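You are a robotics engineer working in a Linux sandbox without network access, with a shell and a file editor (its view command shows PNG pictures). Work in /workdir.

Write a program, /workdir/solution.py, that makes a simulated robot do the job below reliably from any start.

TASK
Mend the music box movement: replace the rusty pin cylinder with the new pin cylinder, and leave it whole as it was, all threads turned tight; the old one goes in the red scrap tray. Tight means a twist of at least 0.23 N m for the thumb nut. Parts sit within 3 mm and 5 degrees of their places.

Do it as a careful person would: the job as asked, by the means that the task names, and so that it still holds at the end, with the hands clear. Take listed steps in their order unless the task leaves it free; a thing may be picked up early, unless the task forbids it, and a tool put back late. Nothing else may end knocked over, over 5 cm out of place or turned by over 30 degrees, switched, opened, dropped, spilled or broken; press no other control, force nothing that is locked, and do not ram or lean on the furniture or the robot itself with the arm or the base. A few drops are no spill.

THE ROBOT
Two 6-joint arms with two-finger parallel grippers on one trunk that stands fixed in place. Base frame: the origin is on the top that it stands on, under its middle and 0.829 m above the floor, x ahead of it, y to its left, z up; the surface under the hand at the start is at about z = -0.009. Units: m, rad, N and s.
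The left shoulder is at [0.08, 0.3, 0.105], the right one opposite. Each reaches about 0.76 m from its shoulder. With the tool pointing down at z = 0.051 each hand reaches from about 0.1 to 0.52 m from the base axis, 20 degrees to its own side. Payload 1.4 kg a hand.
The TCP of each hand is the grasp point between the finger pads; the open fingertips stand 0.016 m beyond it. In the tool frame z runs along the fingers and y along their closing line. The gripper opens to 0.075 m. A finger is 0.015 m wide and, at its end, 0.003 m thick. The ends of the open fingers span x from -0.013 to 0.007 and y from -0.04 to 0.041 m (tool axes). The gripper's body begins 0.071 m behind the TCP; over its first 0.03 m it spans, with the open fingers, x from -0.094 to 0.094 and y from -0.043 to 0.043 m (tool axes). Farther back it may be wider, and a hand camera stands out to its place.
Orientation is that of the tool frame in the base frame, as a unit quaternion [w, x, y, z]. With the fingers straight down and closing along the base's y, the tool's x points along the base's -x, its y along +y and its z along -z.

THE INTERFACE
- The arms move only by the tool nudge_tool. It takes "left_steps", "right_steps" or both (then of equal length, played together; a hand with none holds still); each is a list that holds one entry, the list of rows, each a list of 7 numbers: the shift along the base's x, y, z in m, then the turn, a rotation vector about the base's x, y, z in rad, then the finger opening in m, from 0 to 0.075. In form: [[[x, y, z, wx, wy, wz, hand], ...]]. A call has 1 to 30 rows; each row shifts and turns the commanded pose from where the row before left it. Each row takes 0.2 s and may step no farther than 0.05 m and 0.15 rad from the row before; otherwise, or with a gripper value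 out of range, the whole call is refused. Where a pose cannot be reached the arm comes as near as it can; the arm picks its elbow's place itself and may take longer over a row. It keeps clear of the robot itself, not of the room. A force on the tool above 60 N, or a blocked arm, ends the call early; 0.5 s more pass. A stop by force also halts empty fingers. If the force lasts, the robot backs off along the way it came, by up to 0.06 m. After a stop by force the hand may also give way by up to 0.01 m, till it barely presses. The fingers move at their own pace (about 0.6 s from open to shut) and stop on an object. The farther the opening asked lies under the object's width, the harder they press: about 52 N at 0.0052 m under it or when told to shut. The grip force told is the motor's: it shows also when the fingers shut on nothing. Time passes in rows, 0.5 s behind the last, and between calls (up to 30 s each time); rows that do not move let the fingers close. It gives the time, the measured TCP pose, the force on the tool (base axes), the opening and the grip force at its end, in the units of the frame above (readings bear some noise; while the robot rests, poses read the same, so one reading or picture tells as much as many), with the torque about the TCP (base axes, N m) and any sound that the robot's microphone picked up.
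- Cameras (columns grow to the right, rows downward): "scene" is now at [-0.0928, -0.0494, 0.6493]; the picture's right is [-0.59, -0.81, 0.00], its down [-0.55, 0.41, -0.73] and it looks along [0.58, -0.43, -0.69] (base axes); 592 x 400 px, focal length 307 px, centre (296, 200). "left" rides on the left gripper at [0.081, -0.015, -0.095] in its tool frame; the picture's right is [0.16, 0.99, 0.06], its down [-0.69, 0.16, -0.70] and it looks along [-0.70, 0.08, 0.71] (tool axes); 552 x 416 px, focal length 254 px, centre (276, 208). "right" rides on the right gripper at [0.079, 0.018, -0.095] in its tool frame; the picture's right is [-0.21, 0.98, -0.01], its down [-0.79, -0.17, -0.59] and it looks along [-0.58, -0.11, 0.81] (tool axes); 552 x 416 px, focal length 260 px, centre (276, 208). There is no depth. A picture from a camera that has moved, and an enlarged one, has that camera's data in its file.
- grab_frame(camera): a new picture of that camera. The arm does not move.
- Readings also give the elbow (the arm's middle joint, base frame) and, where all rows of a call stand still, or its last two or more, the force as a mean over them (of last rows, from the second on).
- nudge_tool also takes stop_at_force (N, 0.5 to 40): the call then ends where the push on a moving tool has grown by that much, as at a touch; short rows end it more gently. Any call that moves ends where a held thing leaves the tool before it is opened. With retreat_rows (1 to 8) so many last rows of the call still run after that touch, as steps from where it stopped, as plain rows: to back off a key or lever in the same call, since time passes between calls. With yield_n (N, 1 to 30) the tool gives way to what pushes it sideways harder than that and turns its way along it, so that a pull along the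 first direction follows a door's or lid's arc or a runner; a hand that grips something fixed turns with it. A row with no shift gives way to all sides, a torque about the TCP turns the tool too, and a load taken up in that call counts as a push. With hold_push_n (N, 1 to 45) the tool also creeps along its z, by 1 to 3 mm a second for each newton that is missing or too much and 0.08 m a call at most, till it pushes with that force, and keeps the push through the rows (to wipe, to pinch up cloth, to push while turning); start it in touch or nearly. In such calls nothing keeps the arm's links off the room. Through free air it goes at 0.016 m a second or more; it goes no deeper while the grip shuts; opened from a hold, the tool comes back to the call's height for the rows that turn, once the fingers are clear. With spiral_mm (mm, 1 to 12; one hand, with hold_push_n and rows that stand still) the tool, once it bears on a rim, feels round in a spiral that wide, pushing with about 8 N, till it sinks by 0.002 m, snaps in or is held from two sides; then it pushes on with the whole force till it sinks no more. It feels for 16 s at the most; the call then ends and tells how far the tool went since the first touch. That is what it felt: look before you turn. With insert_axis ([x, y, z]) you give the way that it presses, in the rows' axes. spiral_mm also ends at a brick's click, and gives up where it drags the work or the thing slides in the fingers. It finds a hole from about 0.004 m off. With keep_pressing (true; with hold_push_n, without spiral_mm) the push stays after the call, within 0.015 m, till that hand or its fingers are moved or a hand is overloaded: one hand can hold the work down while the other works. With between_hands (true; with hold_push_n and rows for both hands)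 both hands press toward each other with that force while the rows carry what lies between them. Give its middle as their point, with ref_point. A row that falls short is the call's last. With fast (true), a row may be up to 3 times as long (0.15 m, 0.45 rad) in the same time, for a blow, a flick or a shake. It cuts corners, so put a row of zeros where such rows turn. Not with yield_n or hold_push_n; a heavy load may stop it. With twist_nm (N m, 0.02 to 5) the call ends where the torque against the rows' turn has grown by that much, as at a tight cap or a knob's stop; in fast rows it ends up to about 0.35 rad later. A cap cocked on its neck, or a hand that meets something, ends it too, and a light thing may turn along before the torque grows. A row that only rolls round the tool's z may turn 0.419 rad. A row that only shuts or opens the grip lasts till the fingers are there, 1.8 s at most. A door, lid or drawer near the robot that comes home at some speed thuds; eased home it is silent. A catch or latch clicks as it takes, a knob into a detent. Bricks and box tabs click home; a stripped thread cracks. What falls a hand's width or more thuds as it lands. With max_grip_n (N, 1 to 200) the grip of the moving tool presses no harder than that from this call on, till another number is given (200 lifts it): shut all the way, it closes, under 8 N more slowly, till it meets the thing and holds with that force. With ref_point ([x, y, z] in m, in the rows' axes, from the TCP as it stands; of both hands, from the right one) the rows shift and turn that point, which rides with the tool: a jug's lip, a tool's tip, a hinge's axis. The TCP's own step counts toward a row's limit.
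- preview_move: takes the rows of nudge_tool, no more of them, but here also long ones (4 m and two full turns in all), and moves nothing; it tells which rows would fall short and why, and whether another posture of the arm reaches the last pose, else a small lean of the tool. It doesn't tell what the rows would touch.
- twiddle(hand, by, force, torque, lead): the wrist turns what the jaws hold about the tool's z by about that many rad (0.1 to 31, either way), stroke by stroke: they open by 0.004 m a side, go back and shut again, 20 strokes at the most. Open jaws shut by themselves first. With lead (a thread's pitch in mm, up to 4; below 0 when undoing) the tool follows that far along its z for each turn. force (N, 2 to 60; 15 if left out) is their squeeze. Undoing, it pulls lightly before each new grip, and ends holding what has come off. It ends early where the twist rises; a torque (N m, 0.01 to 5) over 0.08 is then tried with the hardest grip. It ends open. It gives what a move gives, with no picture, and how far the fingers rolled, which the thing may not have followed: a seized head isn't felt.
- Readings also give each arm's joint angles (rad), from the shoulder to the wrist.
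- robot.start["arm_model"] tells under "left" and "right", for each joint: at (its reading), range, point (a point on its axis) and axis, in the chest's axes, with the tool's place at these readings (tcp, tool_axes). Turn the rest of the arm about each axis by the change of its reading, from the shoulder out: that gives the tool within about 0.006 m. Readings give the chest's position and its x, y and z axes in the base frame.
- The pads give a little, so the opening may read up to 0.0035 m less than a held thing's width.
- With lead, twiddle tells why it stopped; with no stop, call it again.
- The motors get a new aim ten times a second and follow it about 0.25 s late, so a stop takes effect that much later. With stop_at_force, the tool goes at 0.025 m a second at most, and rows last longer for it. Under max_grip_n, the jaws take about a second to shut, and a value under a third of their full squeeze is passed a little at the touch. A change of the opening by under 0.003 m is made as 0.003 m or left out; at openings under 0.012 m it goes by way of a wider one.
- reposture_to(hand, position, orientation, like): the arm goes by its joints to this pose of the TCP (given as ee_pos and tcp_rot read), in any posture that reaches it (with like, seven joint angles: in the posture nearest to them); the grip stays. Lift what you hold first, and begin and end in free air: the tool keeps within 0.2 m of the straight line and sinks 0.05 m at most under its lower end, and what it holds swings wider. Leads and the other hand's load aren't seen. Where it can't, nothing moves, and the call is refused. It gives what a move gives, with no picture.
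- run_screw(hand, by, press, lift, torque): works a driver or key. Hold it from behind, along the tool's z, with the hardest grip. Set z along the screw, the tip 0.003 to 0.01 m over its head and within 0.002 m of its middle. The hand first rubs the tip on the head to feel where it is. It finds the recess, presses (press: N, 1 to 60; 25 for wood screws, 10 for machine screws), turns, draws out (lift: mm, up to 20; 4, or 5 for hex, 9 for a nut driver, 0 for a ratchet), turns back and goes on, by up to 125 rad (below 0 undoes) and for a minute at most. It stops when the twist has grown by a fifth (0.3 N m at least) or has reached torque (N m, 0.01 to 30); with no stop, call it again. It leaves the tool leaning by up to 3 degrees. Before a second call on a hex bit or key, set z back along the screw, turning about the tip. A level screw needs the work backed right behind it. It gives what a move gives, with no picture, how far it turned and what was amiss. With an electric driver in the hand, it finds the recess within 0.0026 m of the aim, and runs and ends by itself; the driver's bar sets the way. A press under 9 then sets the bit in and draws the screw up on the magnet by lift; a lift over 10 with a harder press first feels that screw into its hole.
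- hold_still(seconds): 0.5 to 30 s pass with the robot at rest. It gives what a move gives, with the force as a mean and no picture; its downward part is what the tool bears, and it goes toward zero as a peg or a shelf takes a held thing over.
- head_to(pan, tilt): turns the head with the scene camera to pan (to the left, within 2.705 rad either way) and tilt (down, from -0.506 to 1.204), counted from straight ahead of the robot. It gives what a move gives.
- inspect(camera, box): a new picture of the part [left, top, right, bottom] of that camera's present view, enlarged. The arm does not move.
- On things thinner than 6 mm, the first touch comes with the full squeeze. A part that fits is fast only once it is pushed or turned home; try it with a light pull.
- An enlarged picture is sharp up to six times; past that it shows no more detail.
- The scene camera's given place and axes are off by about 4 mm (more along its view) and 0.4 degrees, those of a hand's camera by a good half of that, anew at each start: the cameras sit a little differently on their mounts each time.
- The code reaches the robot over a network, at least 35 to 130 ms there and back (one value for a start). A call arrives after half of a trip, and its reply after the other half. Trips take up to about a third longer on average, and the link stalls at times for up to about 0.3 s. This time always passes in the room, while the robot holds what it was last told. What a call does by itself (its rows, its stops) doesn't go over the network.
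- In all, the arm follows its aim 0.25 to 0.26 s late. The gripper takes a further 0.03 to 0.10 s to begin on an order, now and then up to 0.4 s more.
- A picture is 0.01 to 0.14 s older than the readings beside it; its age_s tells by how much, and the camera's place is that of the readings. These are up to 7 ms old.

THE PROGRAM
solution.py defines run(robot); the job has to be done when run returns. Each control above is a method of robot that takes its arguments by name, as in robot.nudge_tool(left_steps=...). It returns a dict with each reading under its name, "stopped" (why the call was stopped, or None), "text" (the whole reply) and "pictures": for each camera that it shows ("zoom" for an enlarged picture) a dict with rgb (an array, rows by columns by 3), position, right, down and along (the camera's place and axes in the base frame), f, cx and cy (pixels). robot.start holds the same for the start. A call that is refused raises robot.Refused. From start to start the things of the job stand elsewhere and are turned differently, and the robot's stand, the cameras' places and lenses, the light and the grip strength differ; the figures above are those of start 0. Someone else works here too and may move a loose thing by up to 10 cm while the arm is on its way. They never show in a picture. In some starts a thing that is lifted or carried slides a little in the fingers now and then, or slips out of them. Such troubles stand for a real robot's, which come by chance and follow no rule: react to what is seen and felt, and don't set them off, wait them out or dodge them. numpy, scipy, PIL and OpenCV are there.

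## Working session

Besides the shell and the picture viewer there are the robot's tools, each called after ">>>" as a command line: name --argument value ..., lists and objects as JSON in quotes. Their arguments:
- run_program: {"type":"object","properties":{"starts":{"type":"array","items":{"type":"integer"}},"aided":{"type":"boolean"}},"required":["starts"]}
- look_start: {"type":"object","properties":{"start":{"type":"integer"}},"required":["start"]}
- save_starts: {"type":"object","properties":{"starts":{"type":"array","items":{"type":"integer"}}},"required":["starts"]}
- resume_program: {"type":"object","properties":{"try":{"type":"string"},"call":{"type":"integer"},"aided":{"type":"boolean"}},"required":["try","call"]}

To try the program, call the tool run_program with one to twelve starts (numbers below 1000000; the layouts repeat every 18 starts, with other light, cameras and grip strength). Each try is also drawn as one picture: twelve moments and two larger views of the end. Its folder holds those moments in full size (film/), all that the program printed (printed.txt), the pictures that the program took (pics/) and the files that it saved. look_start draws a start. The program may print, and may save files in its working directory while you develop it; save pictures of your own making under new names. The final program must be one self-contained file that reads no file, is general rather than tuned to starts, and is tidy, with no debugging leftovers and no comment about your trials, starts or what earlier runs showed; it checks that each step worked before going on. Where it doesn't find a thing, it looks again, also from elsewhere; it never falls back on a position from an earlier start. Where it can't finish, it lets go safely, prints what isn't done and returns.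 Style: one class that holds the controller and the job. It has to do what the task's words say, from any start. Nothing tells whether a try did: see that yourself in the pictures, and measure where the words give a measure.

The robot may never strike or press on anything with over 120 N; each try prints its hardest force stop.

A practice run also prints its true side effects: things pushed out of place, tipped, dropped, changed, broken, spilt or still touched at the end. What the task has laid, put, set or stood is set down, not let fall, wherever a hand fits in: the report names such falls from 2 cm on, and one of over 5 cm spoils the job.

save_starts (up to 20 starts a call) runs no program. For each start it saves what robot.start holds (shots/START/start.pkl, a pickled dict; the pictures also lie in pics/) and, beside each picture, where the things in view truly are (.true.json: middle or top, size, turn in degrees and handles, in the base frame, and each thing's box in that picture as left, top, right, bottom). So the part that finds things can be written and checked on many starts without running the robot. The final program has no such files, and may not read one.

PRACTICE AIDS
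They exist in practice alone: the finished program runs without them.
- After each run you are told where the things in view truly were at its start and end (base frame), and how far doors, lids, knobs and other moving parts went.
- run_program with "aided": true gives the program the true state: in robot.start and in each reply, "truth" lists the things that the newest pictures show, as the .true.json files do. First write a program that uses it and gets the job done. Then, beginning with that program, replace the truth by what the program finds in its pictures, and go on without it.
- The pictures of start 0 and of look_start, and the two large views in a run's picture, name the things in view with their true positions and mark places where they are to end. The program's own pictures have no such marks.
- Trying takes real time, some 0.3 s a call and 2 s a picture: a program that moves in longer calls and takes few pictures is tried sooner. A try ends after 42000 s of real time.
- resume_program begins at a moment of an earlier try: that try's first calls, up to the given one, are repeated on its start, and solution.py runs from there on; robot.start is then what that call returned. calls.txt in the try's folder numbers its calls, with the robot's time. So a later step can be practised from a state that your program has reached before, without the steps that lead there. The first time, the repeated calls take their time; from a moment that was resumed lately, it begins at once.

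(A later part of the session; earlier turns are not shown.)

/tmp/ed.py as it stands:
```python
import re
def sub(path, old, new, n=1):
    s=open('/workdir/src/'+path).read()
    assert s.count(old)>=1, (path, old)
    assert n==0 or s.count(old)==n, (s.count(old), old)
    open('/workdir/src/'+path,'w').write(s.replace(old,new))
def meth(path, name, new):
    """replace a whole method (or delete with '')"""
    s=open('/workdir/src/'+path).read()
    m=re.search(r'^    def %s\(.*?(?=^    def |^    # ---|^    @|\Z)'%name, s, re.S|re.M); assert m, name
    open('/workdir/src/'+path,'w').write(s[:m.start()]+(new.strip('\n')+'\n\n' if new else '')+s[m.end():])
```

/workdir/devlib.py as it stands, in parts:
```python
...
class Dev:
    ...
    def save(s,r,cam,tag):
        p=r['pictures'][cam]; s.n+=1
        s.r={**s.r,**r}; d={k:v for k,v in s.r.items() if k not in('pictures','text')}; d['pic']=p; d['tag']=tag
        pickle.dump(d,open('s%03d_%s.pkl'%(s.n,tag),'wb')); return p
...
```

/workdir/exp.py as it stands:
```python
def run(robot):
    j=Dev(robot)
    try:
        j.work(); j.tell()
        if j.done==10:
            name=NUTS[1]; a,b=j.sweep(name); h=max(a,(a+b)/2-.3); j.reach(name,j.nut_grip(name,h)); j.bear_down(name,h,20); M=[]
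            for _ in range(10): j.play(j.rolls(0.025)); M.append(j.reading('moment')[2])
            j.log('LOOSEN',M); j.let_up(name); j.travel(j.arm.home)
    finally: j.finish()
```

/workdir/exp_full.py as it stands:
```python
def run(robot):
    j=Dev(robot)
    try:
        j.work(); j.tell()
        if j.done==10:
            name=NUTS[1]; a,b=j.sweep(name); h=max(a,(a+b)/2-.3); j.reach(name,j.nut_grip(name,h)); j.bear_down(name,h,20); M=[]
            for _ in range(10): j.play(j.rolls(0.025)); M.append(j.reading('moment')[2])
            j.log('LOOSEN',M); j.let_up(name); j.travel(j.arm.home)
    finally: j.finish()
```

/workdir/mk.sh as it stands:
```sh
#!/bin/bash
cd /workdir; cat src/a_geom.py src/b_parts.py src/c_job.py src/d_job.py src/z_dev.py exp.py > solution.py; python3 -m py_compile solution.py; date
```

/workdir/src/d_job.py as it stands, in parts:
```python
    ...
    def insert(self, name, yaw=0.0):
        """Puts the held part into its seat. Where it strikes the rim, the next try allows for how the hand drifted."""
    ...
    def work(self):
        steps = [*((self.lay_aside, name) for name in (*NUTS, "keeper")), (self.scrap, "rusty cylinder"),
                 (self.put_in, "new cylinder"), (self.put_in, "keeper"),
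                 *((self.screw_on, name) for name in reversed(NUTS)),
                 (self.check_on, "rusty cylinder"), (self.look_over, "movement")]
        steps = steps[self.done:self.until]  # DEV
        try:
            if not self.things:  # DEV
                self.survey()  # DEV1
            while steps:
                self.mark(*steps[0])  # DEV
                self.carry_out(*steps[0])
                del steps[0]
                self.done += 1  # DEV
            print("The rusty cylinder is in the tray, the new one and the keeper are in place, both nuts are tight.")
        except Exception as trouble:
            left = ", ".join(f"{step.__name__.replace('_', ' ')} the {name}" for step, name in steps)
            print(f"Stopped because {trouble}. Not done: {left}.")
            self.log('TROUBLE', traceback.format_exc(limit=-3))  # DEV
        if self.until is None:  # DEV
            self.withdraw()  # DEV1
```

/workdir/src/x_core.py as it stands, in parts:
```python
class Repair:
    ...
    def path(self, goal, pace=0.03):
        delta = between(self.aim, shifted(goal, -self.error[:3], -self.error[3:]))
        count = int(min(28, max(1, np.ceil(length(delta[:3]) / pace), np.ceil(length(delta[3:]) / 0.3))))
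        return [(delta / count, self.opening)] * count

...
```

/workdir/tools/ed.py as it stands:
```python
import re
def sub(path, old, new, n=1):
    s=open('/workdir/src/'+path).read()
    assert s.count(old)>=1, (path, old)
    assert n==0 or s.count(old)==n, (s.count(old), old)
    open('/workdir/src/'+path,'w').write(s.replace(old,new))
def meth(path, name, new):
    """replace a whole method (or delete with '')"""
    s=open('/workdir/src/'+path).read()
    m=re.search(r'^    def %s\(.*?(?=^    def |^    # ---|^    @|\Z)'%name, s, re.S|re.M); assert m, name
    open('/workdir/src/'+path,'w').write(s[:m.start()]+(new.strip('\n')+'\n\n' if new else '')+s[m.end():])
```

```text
truly, at the end (base frame, m): new pin cylinder middle [0.317, -0.236, 0.043], turned -99.0 degrees; bearing keeper middle [0.327, -0.238, 0.056], turned -99.0 degrees; thumb nut middle [0.326, -0.176, 0.057], turned -125.0 degrees; thumb nut middle [0.308, -0.297, 0.057], turned 54.0 degrees; rusty pin cylinder middle [0.21, -0.412, 0.017], turned 83.0 degrees; red scrap tray top [0.207, -0.413, 0.005], turned -98.0 degrees; hair dryer switch middle [0.371, 0.197, 0.042], turned to -0.0 degrees (shut 0.0, open 50.0); hot roller middle [0.386, 0.253, 0.024], turned 83.0 degrees; hair dryer middle [0.35, 0.167, 0.03], turned -97.0 degrees; music box movement middle [0.312, -0.236, 0.032], turned -99.0 degrees; repair board middle [0.268, -0.307, 0.011], turned -98.0 degrees; cleaner start button middle [0.471, 0.332, 0.019], slid to -0.0 (shut 0.0, open 0.003); roller heater lid middle [0.535, 0.127, 0.096], turned to -0.0 degrees (shut 0.0, open 95.0); nail lamp button middle [0.493, -0.361, 0.103], slid to -0.0 (shut 0.0, open 0.003); roller heater switch middle [0.457, 0.062, 0.022],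 turned to -0.0 degrees (shut 0.0, open 50.0); roller heater middle [0.536, 0.127, 0.029], turned -97.0 degrees
truly, parts that move: hair dryer switch turns from 0 (shut) to 50 (open) degrees: -0 at the start, -0 to -0 on the way, -0 at the end; nail lamp button slides from 0 (shut) to 3 (open) mm: -0 at the start, -0 to -0 on the way, -0 at the end; cleaner start button slides from 0 (shut) to 3 (open) mm: -0 at the start, -0 to -0 on the way, -0 at the end; roller heater lid turns from 0 (shut) to 95 (open) degrees: -0 at the start, -0 to -0 on the way, -0 at the end; roller heater switch turns from 0 (shut) to 50 (open) degrees: -0 at the start, -0 to -0 on the way, -0 at the end; wax heat dial turns from 0 (shut) to 140 (open) degrees: 0 at the start, 0 to 0 on the way, 0 at the end; ultrasonic cleaner lid turns from 0 (shut) to 100 (open) degrees: -0 at the start, -0 to -0 on the way, -0 at the end; curling wand switch turns from 0 (shut) to 50 (open) degrees: -0 at the start, -0 to -0 on the way, -0 at the end
The rusty cylinder is in the tray, the new one and the keeper are in place, both nuts are tight.

start 104: the program ran to its end; ended at 931 s after 476 calls; force stops 0; side effects: none; picture: runs/055_start104/film.png
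truly, at the start (base frame, m): new pin cylinder middle [0.392, -0.378, 0.032], turned -86.0 degrees; bearing keeper middle [0.388, -0.157, 0.067], turned -88.0 degrees; thumb nut middle [0.377, -0.092, 0.068], turned -175.0 degrees; thumb nut middle [0.381, -0.223, 0.068], turned -88.0 degrees; rusty pin cylinder middle [0.379, -0.157, 0.052], turned -88.0 degrees; red scrap tray top [0.292, -0.381, 0.012], turned -86.0 degrees; hair dryer switch middle [0.34, 0.257, 0.047], turned to -0.0 degrees (shut 0.0, open 50.0); hot roller middle [0.344, 0.315, 0.03], turned 94.0 degrees; repair board middle [0.334, -0.257, 0.018], turned -86.0 degrees; roller heater lid middle [0.514, 0.22, 0.101], turned to -0.0 degrees (shut 0.0, open 95.0); hair dryer middle [0.325, 0.223, 0.036], turned -86.0 degrees; cleaner start button middle [0.412, 0.409, 0.025], slid to -0.0 (shut 0.0, open 0.003); roller heater middle [0.515, 0.22, 0.035], turned -86.0 degrees; nail lamp button middle [0.565, -0.268, 0.109], slid to -0.0 (shut 0.0, open 0.003); music box movement middle [0.374, -0.157, 0.04], turned -88.0 degrees; red scrap tray middle [0.292, -0.381, 0.016], turned -86.0 degrees
truly, at the end (base frame, m): new pin cylinder middle [0.381, -0.157, 0.052], turned -89.0 degrees; bearing keeper middle [0.39, -0.157, 0.067], turned -89.0 degrees; thumb nut middle [0.381, -0.091, 0.068], turned -143.0 degrees; thumb nut middle [0.382, -0.223, 0.068], turned -24.0 degrees; rusty pin cylinder middle [0.297, -0.379, 0.025], turned 94.0 degrees; red scrap tray top [0.293, -0.381, 0.012], turned -87.0 degrees; hair dryer switch middle [0.34, 0.257, 0.047], turned to -0.0 degrees (shut 0.0, open 50.0); hot roller middle [0.344, 0.315, 0.03], turned 94.0 degrees; roller heater lid middle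 [0.514, 0.22, 0.101], turned to -0.0 degrees (shut 0.0, open 95.0); repair board middle [0.335, -0.257, 0.018], turned -87.0 degrees; hair dryer middle [0.325, 0.223, 0.036], turned -86.0 degrees; cleaner start button middle [0.412, 0.409, 0.025], slid to -0.0 (shut 0.0, open 0.003); red scrap tray middle [0.293, -0.381, 0.016], turned -87.0 degrees; roller heater middle [0.515, 0.22, 0.035], turned -86.0 degrees; music box movement middle [0.376, -0.157, 0.04], turned -90.0 degrees; hair dryer cord middle [0.554, 0.369, 0.055]
truly, parts that move: hair dryer switch turns from 0 (shut) to 50 (open) degrees: -0 at the start, -0 to -0 on the way, -0 at the end; roller heater lid turns from 0 (shut) to 95 (open) degrees: -0 at the start, -0 to -0 on the way, -0 at the end; cleaner start button slides from 0 (shut) to 3 (open) mm: -0 at the start, -0 to -0 on the way, -0 at the end; nail lamp button slides from 0 (shut) to 3 (open) mm: -0 at the start, -0 to -0 on the way, -0 at the end; wax heat dial turns from 0 (shut) to 140 (open) degrees: 0 at the start, 0 to 0 on the way, 0 at the end; roller heater switch turns from 0 (shut) to 50 (open) degrees: -0 at the start, -0 to -0 on the way, -0 at the end; curling wand switch turns from 0 (shut) to 50 (open) degrees: -0 at the start, -0 to -0 on the way, -0 at the end
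The rusty cylinder is in the tray, the new one and the keeper are in place, both nuts are tight.

start 105: the program ran to its end; ended at 929 s after 505 calls; force stops 0; side effects: none; picture: runs/055_start105/film.png
truly, at the start (base frame, m): new pin cylinder middle [0.41, -0.32, 0.031], turned -79.0 degrees; bearing keeper middle [0.365, -0.144, 0.065], turned -76.0 degrees; thumb nut middle [0.341, -0.084, 0.068], turned 107.0 degrees; thumb nut middle [0.371, -0.209, 0.066], turned -76.0 degrees; rusty pin cylinder middle [0.356, -0.146, 0.051], turned -76.0 degrees; red scrap tray top [0.314, -0.336, 0.012], turned -79.0 degrees; roller heater lid middle [0.451, 0.287, 0.101], turned to -0.0 degrees (shut 0.0, open 95.0); roller heater middle [0.452, 0.288, 0.035], turned -79.0 degrees; roller heater switch middle [0.398, 0.2, 0.028], turned to -0.0 degrees (shut 0.0, open 50.0); red scrap tray middle [0.314, -0.336, 0.016], turned -79.0 degrees; hair dryer switch middle [0.273, 0.3, 0.047], turned to -0.0 degrees (shut 0.0, open 50.0); repair board middle [0.338, -0.21, 0.017], turned -79.0 degrees; hot roller middle [0.269, 0.358, 0.03], turned 101.0 degrees; hair dryer cord middle [0.47, 0.44, 0.055]; music box movement middle [0.351, -0.147, 0.04], turned -76.0 degrees; hair dryer middle [0.263, 0.265, 0.036], turned -79.0 degrees
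truly, at the end (base frame, m): new pin cylinder middle [0.353, -0.148, 0.051], turned -77.0 degrees; bearing keeper middle [0.363, -0.146, 0.065], turned -77.0 degrees; thumb nut middle [0.34, -0.086, 0.066], turned 28.0 degrees; thumb nut middle [0.368, -0.211, 0.066], turned -132.0 degrees; rusty pin cylinder middle [0.317, -0.337, 0.024], turned 103.0 degrees; red scrap tray top [0.314, -0.337, 0.012], turned -79.0 degrees; roller heater lid middle [0.451, 0.287, 0.101], turned to -0.0 degrees (shut 0.0, open 95.0); roller heater middle [0.452, 0.288, 0.035], turned -79.0 degrees; red scrap tray middle [0.314, -0.337, 0.016], turned -79.0 degrees; roller heater switch middle [0.398, 0.2, 0.028], turned to -0.0 degrees (shut 0.0, open 50.0); repair board middle [0.338, -0.211, 0.017], turned -79.0 degrees; hot roller middle [0.269, 0.358, 0.03], turned 101.0 degrees; hair dryer cord middle [0.47, 0.44, 0.055]; music box movement middle [0.348, -0.15, 0.04], turned -77.0 degrees; hair dryer middle [0.263, 0.265, 0.036], turned -79.0 degrees; cleaner start button middle [0.324, 0.461, 0.025], slid to -0.0 (shut 0.0, open 0.003)
truly, parts that move: roller heater lid turns from 0 (shut) to 95 (open) degrees: -0 at the start, -0 to -0 on the way, -0 at the end; roller heater switch turns from 0 (shut) to 50 (open) degrees: -0 at the start, -0 to -0 on the way, -0 at the end; hair dryer switch turns from 0 (shut) to 50 (open) degrees: -0 at the start, -0 to -0 on the way, -0 at the end; nail lamp button slides from 0 (shut) to 3 (open) mm: -0 at the start, -0 to -0 on the way, -0 at the end; cleaner start button slides from 0 (shut) to 3 (open) mm: -0 at the start, -0 to -0 on the way, -0 at the end; wax heat dial turns from 0 (shut) to 140 (open) degrees: 0 at the start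, 0 to 0 on the way, 0 at the end; curling wand switch turns from 0 (shut) to 50 (open) degrees: -0 at the start, -0 to -0 on the way, -0 at the end
The rusty cylinder is in the tray, the new one and the keeper are in place, both nuts are tight.

start 106: the program ran to its end; ended at 1056 s after 525 calls; force stops 0; side effects: none; picture: runs/055_start106/film.png
truly, at the start (base frame, m): new pin cylinder middle [0.42, -0.215, 0.025], turned -79.0 degrees; bearing keeper middle [0.387, -0.003, 0.058], turned -86.0 degrees; thumb nut middle [0.373, 0.057, 0.06], turned -60.0 degrees; thumb nut middle [0.383, -0.065, 0.059], turned 19.0 degrees; rusty pin cylinder middle [0.378, -0.004, 0.045], turned -86.0 degrees; red scrap tray top [0.328, -0.23, 0.007], turned -79.0 degrees; roller heater switch middle [0.415, 0.3, 0.023], turned to -0.0 degrees (shut 0.0, open 50.0); roller heater lid middle [0.469, 0.387, 0.097], turned to -0.0 degrees (shut 0.0, open 95.0); curling wand switch middle [0.366, -0.392, 0.04], turned to -0.0 degrees (shut 0.0, open 50.0); red scrap tray middle [0.328, -0.23, 0.01], turned -79.0 degrees; roller heater middle [0.47, 0.387, 0.03], turned -79.0 degrees; hair dryer switch middle [0.292, 0.401, 0.043], turned to -0.0 degrees (shut 0.0, open 50.0); wax heat dial middle [0.417, 0.147, 0.035], turned to 0.0 degrees (shut 0.0, open 140.0); wax warmer middle [0.503, 0.164, 0.033], turned -79.0 degrees; hair dryer middle [0.281, 0.366, 0.031], turned -79.0 degrees; rechargeable cell middle [0.497, -0.4, 0.004], turned -75.0 degrees
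truly, at the end (base frame, m): new pin cylinder middle [0.384, 0.002, 0.045], turned -86.0 degrees; bearing keeper middle [0.394, 0.002, 0.058], turned -86.0 degrees; thumb nut middle [0.38, 0.064, 0.059], turned -155.0 degrees; thumb nut middle [0.388, -0.059, 0.059], turned -38.0 degrees; rusty pin cylinder middle [0.334, -0.23, 0.019], turned -80.0 degrees; red scrap tray top [0.329, -0.227, 0.007], turned -79.0 degrees; roller heater switch middle [0.415, 0.3, 0.023], turned to -0.0 degrees (shut 0.0, open 50.0); hair dryer switch middle [0.292, 0.401, 0.043], turned to -0.0 degrees (shut 0.0, open 50.0); hair dryer middle [0.281, 0.366, 0.031], turned -79.0 degrees; red scrap tray middle [0.329, -0.227, 0.01], turned -79.0 degrees; curling wand switch middle [0.366, -0.392, 0.04], turned to -0.0 degrees (shut 0.0, open 50.0); roller heater lid middle [0.469, 0.387, 0.097], turned to -0.0 degrees (shut 0.0, open 95.0); wax heat dial middle [0.417, 0.147, 0.035], turned to 0.0 degrees (shut 0.0, open 140.0); hot roller middle [0.288, 0.459, 0.025], turned 101.0 degrees; roller heater middle [0.47, 0.387, 0.03], turned -79.0 degrees; curling wand middle [0.39, -0.489, 0.014], turned -79.0 degrees
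truly, parts that move: roller heater switch turns from 0 (shut) to 50 (open) degrees: -0 at the start, -0 to -0 on the way, -0 at the end; roller heater lid turns from 0 (shut) to 95 (open) degrees: -0 at the start, -0 to -0 on the way, -0 at the end; curling wand switch turns from 0 (shut) to 50 (open) degrees: -0 at the start, -0 to -0 on the way, -0 at the end; hair dryer switch turns from 0 (shut) to 50 (open) degrees: -0 at the start, -0 to -0 on the way, -0 at the end; wax heat dial turns from 0 (shut) to 140 (open) degrees: 0 at the start, 0 to 0 on the way, 0 at the end; nail lamp button slides from 0 (shut) to 3 (open) mm: -0 at the start, -0 to -0 on the way, -0 at the end; sprung minus contact slides from 0 (shut) to 4 (open) mm: -0 at the start, -0 to -0 on the way, -0 at the end
The rusty cylinder is in the tray, the new one and the keeper are in place, both nuts are tight.

start 107: the program ran to its end; ended at 955 s after 530 calls; force stops 0; side effects: none; picture: runs/055_start107/film.png
truly, at the start (base frame, m): new pin cylinder middle [0.39, -0.334, 0.024], turned -83.0 degrees; bearing keeper middle [0.364, -0.156, 0.059], turned -96.0 degrees; thumb nut middle [0.362, -0.091, 0.06], turned -97.0 degrees; thumb nut middle [0.348, -0.218, 0.06], turned -96.0 degrees; rusty pin cylinder middle [0.355, -0.155, 0.045], turned -96.0 degrees; red scrap tray top [0.294, -0.343, 0.005], turned -83.0 degrees; roller heater lid middle [0.481, 0.267, 0.095], turned to -0.0 degrees (shut 0.0, open 95.0); hair dryer switch middle [0.304, 0.294, 0.041], turned to -0.0 degrees (shut 0.0, open 50.0); roller heater middle [0.481, 0.267, 0.029], turned -83.0 degrees; hot roller middle [0.305, 0.351, 0.024], turned 97.0 degrees; roller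 heater switch middle [0.42, 0.184, 0.022], turned to -0.0 degrees (shut 0.0, open 50.0); repair board middle [0.328, -0.22, 0.011], turned -83.0 degrees; red scrap tray middle [0.294, -0.343, 0.009], turned -83.0 degrees; hair dryer middle [0.291, 0.259, 0.029], turned -83.0 degrees; hair dryer cord middle [0.511, 0.418, 0.049]; music box movement middle [0.35, -0.154, 0.033], turned -96.0 degrees
truly, at the end (base frame, m): new pin cylinder middle [0.355, -0.154, 0.045], turned -97.0 degrees; bearing keeper middle [0.364, -0.156, 0.059], turned -97.0 degrees; thumb nut middle [0.362, -0.092, 0.06], turned 167.0 degrees; thumb nut middle [0.346, -0.219, 0.06], turned -151.0 degrees; rusty pin cylinder middle [0.295, -0.342, 0.018], turned 97.0 degrees; red scrap tray top [0.293, -0.343, 0.005], turned -83.0 degrees; roller heater lid middle [0.481, 0.267, 0.095], turned to -0.0 degrees (shut 0.0, open 95.0); roller heater middle [0.481, 0.267, 0.029], turned -83.0 degrees; hot roller middle [0.305, 0.351, 0.024], turned 97.0 degrees; red scrap tray middle [0.293, -0.343, 0.009], turned -83.0 degrees; roller heater switch middle [0.42, 0.184, 0.022], turned to -0.0 degrees (shut 0.0, open 50.0); repair board middle [0.327, -0.22, 0.011], turned -83.0 degrees; hair dryer middle [0.291, 0.259, 0.029], turned -83.0 degrees; hair dryer cord middle [0.511, 0.418, 0.049]; cleaner start button middle [0.368, 0.45, 0.019], slid to -0.0 (shut 0.0, open 0.003); music box movement middle [0.349, -0.155, 0.033], turned -97.0 degrees
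truly, parts that move: roller heater lid turns from 0 (shut) to 95 (open) degrees: -0 at the start, -0 to -0 on the way, -0 at the end; hair dryer switch turns from 0 (shut) to 50 (open) degrees: -0 at the start, -0 to -0 on the way, -0 at the end; roller heater switch turns from 0 (shut) to 50 (open) degrees: -0 at the start, -0 to -0 on the way, -0 at the end; cleaner start button slides from 0 (shut) to 3 (open) mm: -0 at the start, -0 to -0 on the way, -0 at the end; wax heat dial turns from 0 (shut) to 140 (open) degrees: 0 at the start, 0 to 0 on the way, 0 at the end; curling wand switch turns from 0 (shut) to 50 (open) degrees: -0 at the start, -0 to -0 on the way, -0 at the end
The rusty cylinder is in the tray, the new one and the keeper are in place, both nuts are tight.

start 108: the program ran to its end; ended at 869 s after 494 calls; force stops 0; side effects: none; picture: runs/055_start108/film.png
truly, at the start (base frame, m): new pin cylinder middle [0.328, -0.382, 0.022], turned -93.0 degrees; bearing keeper middle [0.32, -0.17, 0.056], turned -82.0 degrees; thumb nut middle [0.302, -0.108, 0.058], turned 149.0 degrees; thumb nut middle [0.32, -0.234, 0.057], turned -82.0 degrees; rusty pin cylinder middle [0.311, -0.171, 0.042], turned -82.0 degrees; hair dryer switch middle [0.348, 0.252, 0.038], turned to -0.0 degrees (shut 0.0, open 50.0); hot roller middle [0.358, 0.309, 0.021], turned 87.0 degrees; nail lamp button middle [0.514, -0.295, 0.1], slid to -0.0 (shut 0.0, open 0.003); hair dryer middle [0.329, 0.22, 0.026], turned -93.0 degrees; cleaner start button middle [0.437, 0.395, 0.016], slid to -0.0 (shut 0.0, open 0.003); nail lamp middle [0.497, -0.239, 0.043], turned -93.0 degrees; roller heater lid middle [0.517, 0.196, 0.092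], turned to -0.0 degrees (shut 0.0, open 95.0); repair board middle [0.286, -0.258, 0.008], turned -93.0 degrees; music box movement middle [0.305, -0.172, 0.03], turned -82.0 degrees; ultrasonic cleaner lid middle [0.511, 0.441, 0.09], turned to -0.0 degrees (shut 0.0, open 100.0); roller heater middle [0.518, 0.196, 0.026], turned -93.0 degrees
truly, at the end (base frame, m): new pin cylinder middle [0.311, -0.172, 0.042], turned -83.0 degrees; bearing keeper middle [0.32, -0.17, 0.056], turned -83.0 degrees; thumb nut middle [0.303, -0.108, 0.057], turned 88.0 degrees; thumb nut middle [0.319, -0.235, 0.057], turned 165.0 degrees; rusty pin cylinder middle [0.231, -0.376, 0.015], turned 88.0 degrees; red scrap tray top [0.231, -0.374, 0.002], turned -93.0 degrees; hair dryer switch middle [0.348, 0.252, 0.038], turned to -0.0 degrees (shut 0.0, open 50.0); hot roller middle [0.358, 0.309, 0.021], turned 87.0 degrees; hair dryer middle [0.329, 0.22, 0.026], turned -93.0 degrees; cleaner start button middle [0.437, 0.395, 0.016], slid to -0.0 (shut 0.0, open 0.003); repair board middle [0.285, -0.259, 0.008], turned -93.0 degrees; roller heater lid middle [0.517, 0.196, 0.092], turned to -0.0 degrees (shut 0.0, open 95.0); music box movement middle [0.305, -0.173, 0.03], turned -83.0 degrees; red scrap tray middle [0.231, -0.374, 0.006], turned -93.0 degrees; ultrasonic cleaner lid middle [0.511, 0.441, 0.09], turned to -0.0 degrees (shut 0.0, open 100.0); roller heater middle [0.518, 0.196, 0.026], turned -93.0 degrees
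truly, parts that move: hair dryer switch turns from 0 (shut) to 50 (open) degrees: -0 at the start, -0 to -0 on the way, -0 at the end; nail lamp button slides from 0 (shut) to 3 (open) mm: -0 at the start, -0 to -0 on the way, -0 at the end; cleaner start button slides from 0 (shut) to 3 (open) mm: -0 at the start, -0 to -0 on the way, -0 at the end; roller heater lid turns from 0 (shut) to 95 (open) degrees: -0 at the start, -0 to -0 on the way, -0 at the end; ultrasonic cleaner lid turns from 0 (shut) to 100 (open) degrees: -0 at the start, -0 to -0 on the way, -0 at the end; curling wand switch turns from 0 (shut) to 50 (open) degrees: -0 at the start, -0 to -0 on the way, -0 at the end; wax heat dial turns from 0 (shut) to 140 (open) degrees: 0 at the start, 0 to 0 on the way, 0 at the end
The rusty cylinder is in the tray, the new one and the keeper are in place, both nuts are tight.

start 109: the program ran to its end; ended at 873 s after 474 calls; force stops 0; side effects: none; picture: runs/055_start109/film.png
truly, at the start (base frame, m): new pin cylinder middle [0.288, -0.454, 0.024], turned -99.0 degrees; bearing keeper middle [0.312, -0.234, 0.058], turned -112.0 degrees; thumb nut middle [0.327, -0.171, 0.059], turned -112.0 degrees; thumb nut middle [0.279, -0.29, 0.06], turned -162.0 degrees; rusty pin cylinder middle [0.303, -0.231, 0.044], turned -112.0 degrees; hot roller middle [0.391, 0.23, 0.023], turned 81.0 degrees; nail lamp middle [0.47, -0.329, 0.046], turned -99.0 degrees; cleaner start button middle [0.478, 0.308, 0.018], slid to -0.0 (shut 0.0, open 0.003); hair dryer switch middle [0.375, 0.175, 0.041], turned to -0.0 degrees (shut 0.0, open 50.0); music box movement middle [0.298, -0.229, 0.033], turned -112.0 degrees; ultrasonic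 cleaner lid middle [0.556, 0.346, 0.092], turned to -0.0 degrees (shut 0.0, open 100.0); hair dryer middle [0.353, 0.145, 0.029], turned -99.0 degrees; ultrasonic cleaner middle [0.552, 0.347, 0.041], turned -99.0 degrees; repair board middle [0.258, -0.326, 0.011], turned -99.0 degrees; wax heat dial middle [0.406, -0.106, 0.033], turned to 0.0 degrees (shut 0.0, open 140.0); nail lamp cord middle [0.6, -0.27, 0.074]
truly, at the end (base frame, m): new pin cylinder middle [0.301, -0.233, 0.044], turned -113.0 degrees; bearing keeper middle [0.309, -0.236, 0.058], turned -112.0 degrees; thumb nut middle [0.325, -0.174, 0.059], turned 22.0 degrees; thumb nut middle [0.276, -0.292, 0.059], turned 86.0 degrees; hot roller middle [0.391, 0.23, 0.023], turned 81.0 degrees; cleaner start button middle [0.478, 0.308, 0.018], slid to -0.0 (shut 0.0, open 0.003); music box movement middle [0.296, -0.231, 0.033], turned -113.0 degrees; hair dryer switch middle [0.375, 0.175, 0.041], turned to -0.0 degrees (shut 0.0, open 50.0); repair board middle [0.258, -0.327, 0.011], turned -99.0 degrees; ultrasonic cleaner lid middle [0.556, 0.346, 0.092], turned to -0.0 degrees (shut 0.0, open 100.0); hair dryer middle [0.353, 0.145, 0.029], turned -99.0 degrees; ultrasonic cleaner middle [0.552, 0.347, 0.041], turned -99.0 degrees; nail lamp middle [0.47, -0.329, 0.046], turned -99.0 degrees; music box leaflet middle [0.389, 0.515, 0.126], turned -99.0 degrees; hair dryer cord middle [0.607, 0.238, 0.049]; wax heat dial middle [0.406, -0.106, 0.033], turned to 0.0 degrees (shut 0.0, open 140.0)
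truly, parts that move: cleaner start button slides from 0 (shut) to 3 (open) mm: -0 at the start, -0 to -0 on the way, -0 at the end; hair dryer switch turns from 0 (shut) to 50 (open) degrees: -0 at the start, -0 to -0 on the way, -0 at the end; ultrasonic cleaner lid turns from 0 (shut) to 100 (open) degrees: -0 at the start, -0 to -0 on the way, -0 at the end; wax heat dial turns from 0 (shut) to 140 (open) degrees: 0 at the start, 0 to 0 on the way, 0 at the end; curling wand switch turns from 0 (shut) to 50 (open) degrees: -0 at the start, -0 to -0 on the way, -0 at the end
Trying again: the key side nut slipped out of the fingers.
The rusty cylinder is in the tray, the new one and the keeper are in place, both nuts are tight.

start 110: the program ran to its end; ended at 889 s after 467 calls; force stops 0; side effects: none; picture: runs/055_start110/film.png
truly, at the start (base frame, m): new pin cylinder middle [0.383, -0.37, 0.021], turned -86.0 degrees; bearing keeper middle [0.35, -0.187, 0.055], turned -99.0 degrees; thumb nut middle [0.351, -0.123, 0.056], turned -99.0 degrees; thumb nut middle [0.331, -0.248, 0.057], turned 146.0 degrees; rusty pin cylinder middle [0.341, -0.185, 0.042], turned -99.0 degrees; red scrap tray top [0.287, -0.375, 0.002], turned -86.0 degrees; hair dryer switch middle [0.323, 0.26, 0.038], turned to -0.0 degrees (shut 0.0, open 50.0); roller heater lid middle [0.498, 0.225, 0.092], turned to -0.0 degrees (shut 0.0, open 95.0); hot roller middle [0.326, 0.317, 0.021], turned 94.0 degrees; repair board middle [0.326, -0.254, 0.008], turned -86.0 degrees; cleaner start button middle [0.393, 0.413, 0.016], slid to -0.0 (shut 0.0, open 0.003); nail lamp button middle [0.557, -0.261, 0.1], slid to -0.0 (shut 0.0, open 0.003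); roller heater middle [0.499, 0.226, 0.026], turned -86.0 degrees; hair dryer middle [0.309, 0.226, 0.027], turned -86.0 degrees; music box movement middle [0.335, -0.184, 0.03], turned -99.0 degrees; hair dryer cord middle [0.535, 0.375, 0.046]
truly, at the end (base frame, m): new pin cylinder middle [0.34, -0.187, 0.042], turned -100.0 degrees; bearing keeper middle [0.349, -0.189, 0.055], turned -100.0 degrees; thumb nut middle [0.351, -0.125, 0.056], turned 128.0 degrees; thumb nut middle [0.329, -0.249, 0.056], turned 45.0 degrees; rusty pin cylinder middle [0.289, -0.377, 0.015], turned 95.0 degrees; red scrap tray top [0.287, -0.375, 0.002], turned -86.0 degrees; hair dryer switch middle [0.323, 0.26, 0.038], turned to -0.0 degrees (shut 0.0, open 50.0); roller heater lid middle [0.498, 0.225, 0.092], turned to -0.0 degrees (shut 0.0, open 95.0); hot roller middle [0.326, 0.317, 0.021], turned 94.0 degrees; repair board middle [0.326, -0.255, 0.008], turned -86.0 degrees; red scrap tray middle [0.287, -0.375, 0.006], turned -86.0 degrees; cleaner start button middle [0.393, 0.413, 0.016], slid to -0.0 (shut 0.0, open 0.003); roller heater middle [0.499, 0.226, 0.026], turned -86.0 degrees; hair dryer middle [0.309, 0.226, 0.027], turned -86.0 degrees; music box movement middle [0.335, -0.186, 0.03], turned -100.0 degrees; hair dryer cord middle [0.535, 0.375, 0.046]
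truly, parts that move: hair dryer switch turns from 0 (shut) to 50 (open) degrees: -0 at the start, -0 to -0 on the way, -0 at the end; roller heater lid turns from 0 (shut) to 95 (open) degrees: -0 at the start, -0 to -0 on the way, -0 at the end; cleaner start button slides from 0 (shut) to 3 (open) mm: -0 at the start, -0 to -0 on the way, -0 at the end; nail lamp button slides from 0 (shut) to 3 (open) mm: -0 at the start, -0 to -0 on the way, -0 at the end; roller heater switch turns from 0 (shut) to 50 (open) degrees: -0 at the start, -0 to -0 on the way, -0 at the end; wax heat dial turns from 0 (shut) to 140 (open) degrees: 0 at the start, 0 to 0 on the way, 0 at the end; ultrasonic cleaner lid turns from 0 (shut) to 100 (open) degrees: -0 at the start, -0 to -0 on the way, -0 at the end; curling wand switch turns from 0 (shut) to 50 (open) degrees: -0 at the start, -0 to -0 on the way, -0 at the end
Trying again: the far side nut is not where it was.
The rusty cylinder is in the tray, the new one and the keeper are in place, both nuts are tight.

start 111: the program ran to its end; ended at 927 s after 529 calls; force stops 0; side effects: none; picture: runs/055_start111/film.png
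truly, at the start (base frame, m): new pin cylinder middle [0.395, -0.289, 0.03], turned -86.0 degrees; bearing keeper middle [0.383, -0.084, 0.065], turned -86.0 degrees; thumb nut middle [0.37, -0.02, 0.067], turned -105.0 degrees; thumb nut middle [0.379, -0.149, 0.067], turned 113.0 degrees; rusty pin cylinder middle [0.374, -0.084, 0.051], turned -86.0 degrees; red scrap tray top [0.298, -0.292, 0.011], turned -86.0 degrees; hair dryer switch middle [0.34, 0.344, 0.046], turned to -0.0 degrees (shut 0.0, open 50.0); roller heater lid middle [0.514, 0.308, 0.1], turned to -0.0 degrees (shut 0.0, open 95.0); roller heater switch middle [0.45, 0.229, 0.027], turned to -0.0 degrees (shut 0.0, open 50.0); hair dryer middle [0.325, 0.31, 0.035], turned -86.0 degrees; hot roller middle [0.343, 0.402, 0.029], turned 94.0 degrees; red scrap tray middle [0.298, -0.292, 0.015], turned -86.0 degrees; roller heater middle [0.515, 0.308, 0.034], turned -86.0 degrees; repair board middle [0.338, -0.17, 0.017], turned -86.0 degrees; curling wand switch middle [0.318, -0.452, 0.043], turned to -0.0 degrees (shut 0.0, open 50.0); curling wand cord middle [0.576, -0.351, 0.048]
truly, at the end (base frame, m): new pin cylinder middle [0.372, -0.086, 0.051], turned -87.0 degrees; bearing keeper middle [0.381, -0.086, 0.065], turned -87.0 degrees; thumb nut middle [0.368, -0.022, 0.066], turned -120.0 degrees; thumb nut middle [0.374, -0.151, 0.066], turned 111.0 degrees; rusty pin cylinder middle [0.301, -0.291, 0.024], turned 95.0 degrees; red scrap tray top [0.297, -0.293, 0.011], turned -86.0 degrees; hair dryer switch middle [0.34, 0.344, 0.046], turned to -0.0 degrees (shut 0.0, open 50.0); roller heater lid middle [0.514, 0.308, 0.1], turned to -0.0 degrees (shut 0.0, open 95.0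); roller heater switch middle [0.45, 0.229, 0.027], turned to -0.0 degrees (shut 0.0, open 50.0); hair dryer middle [0.325, 0.31, 0.035], turned -86.0 degrees; red scrap tray middle [0.297, -0.293, 0.015], turned -86.0 degrees; hot roller middle [0.343, 0.402, 0.029], turned 94.0 degrees; roller heater middle [0.515, 0.308, 0.034], turned -86.0 degrees; repair board middle [0.338, -0.171, 0.017], turned -86.0 degrees; curling wand switch middle [0.318, -0.452, 0.043], turned to -0.0 degrees (shut 0.0, open 50.0); cleaner start button middle [0.411, 0.497, 0.024], slid to -0.0 (shut 0.0, open 0.003)
truly, parts that move: hair dryer switch turns from 0 (shut) to 50 (open) degrees: -0 at the start, -0 to -0 on the way, -0 at the end; roller heater lid turns from 0 (shut) to 95 (open) degrees: -0 at the start, -0 to -0 on the way, -0 at the end; roller heater switch turns from 0 (shut) to 50 (open) degrees: -0 at the start, -0 to -0 on the way, -0 at the end; curling wand switch turns from 0 (shut) to 50 (open) degrees: -0 at the start, -0 to -0 on the way, -0 at the end; wax heat dial turns from 0 (shut) to 140 (open) degrees: 0 at the start, 0 to 0 on the way, 0 at the end; cleaner start button slides from 0 (shut) to 3 (open) mm: -0 at the start, -0 to -0 on the way, -0 at the end
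The rusty cylinder is in the tray, the new one and the keeper are in place, both nuts are tight.
```

```bash
cd /workdir && cp solution.py solution_055.py && cp -r src src_bak055 && ls runs/055_start109 runs/055_start109/film; ls runs/055_start109/pics | tail -8
```

```text
runs/055_start109:
calls.txt
film
film.png
pics
printed.txt
solution.py

runs/055_start109/film:
00_0s.png
01_30s.png
02_60s.png
03_98s.png
04_140s.png
05_205s.png
06_262s.png
07_377s.png
08_467s.png
09_648s.png
10_757s.png
11_873s.png
516_zoom.json
516_zoom.png
518_zoom.json
518_zoom.png
519_zoom.json
519_zoom.png
521_zoom.json
521_zoom.png
```

View /workdir/runs/055_start109/film.png

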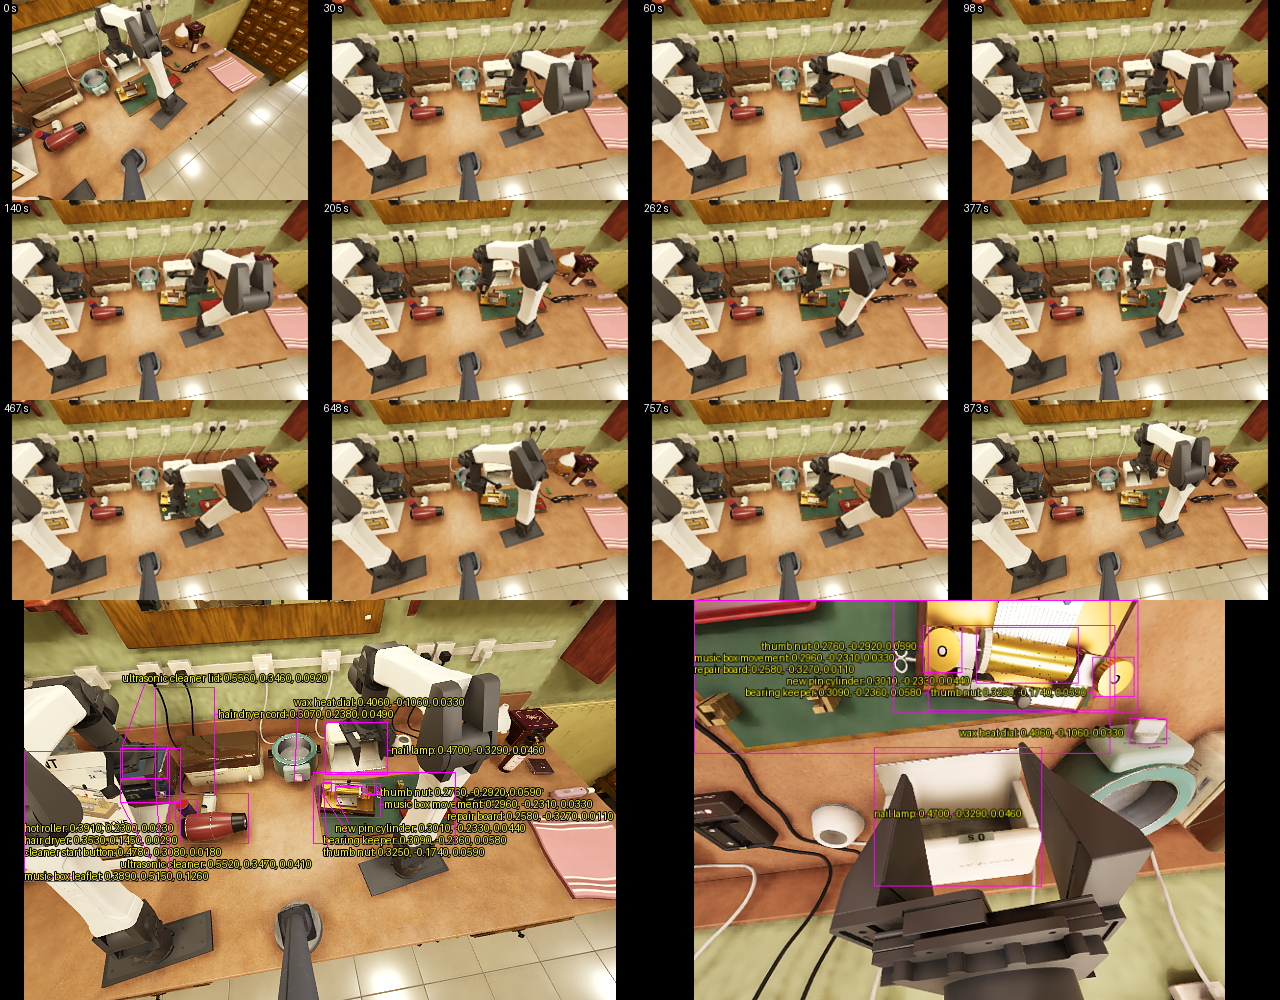

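View /workdir/runs/055_start101/film.png

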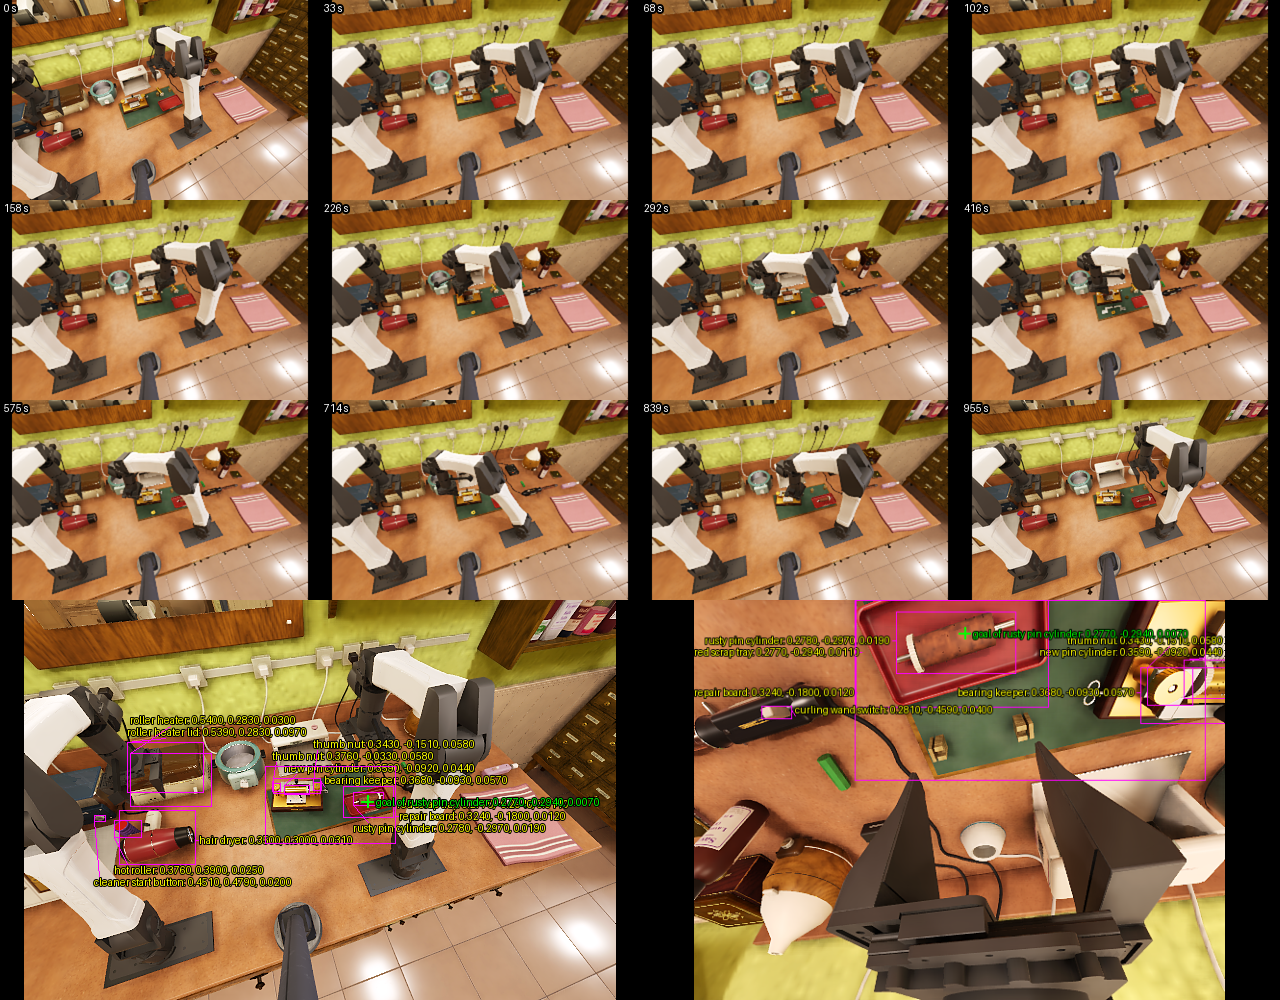

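```bash
cd /workdir && python3 - <<'EOF'
from PIL import Image
import glob
ims=[Image.open('runs/055_start109/pics/%d_zoom.png'%n).convert('RGB').resize((414,312)) for n in (518,519,521)]
o=Image.new('RGB',(414*3,312))
for i,m in enumerate(ims): o.paste(m,(414*i,0))
o.save('pics/a.png')
EOF
```

```text
(no output)
```

View /workdir/pics/a.png

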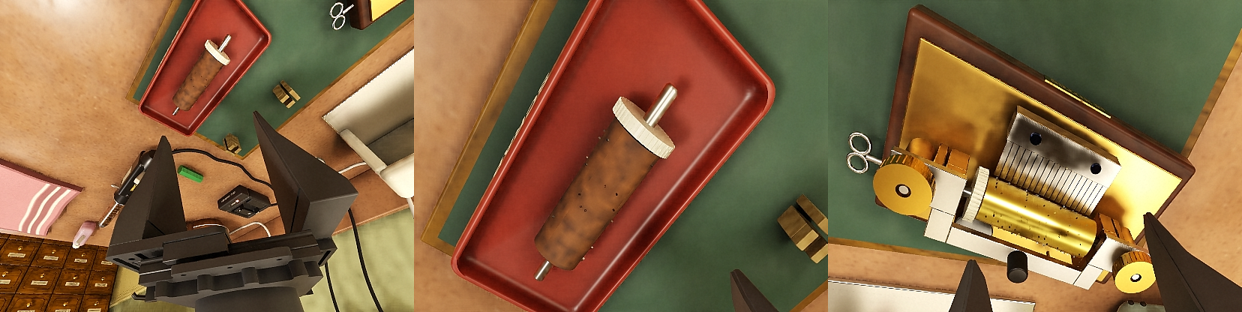

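```bash
cd /workdir && python3 - <<'EOF'
import sys; sys.path.insert(0,'tools')
from ed import *
sub('d_job.py','''            print("The rusty cylinder is in the tray, the new one and the keeper are in place, both nuts are tight.")
''','''            print("The rusty cylinder is in the tray, the new one and the keeper are in place, and the nuts are tight:",
                  " and ".join(f"{twist:.2f}" for twist in self.twists.values()), "N m.")
''')
EOF
cp exp_full.py exp.py; ./mk.sh
```

```text
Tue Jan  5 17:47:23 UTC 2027
```

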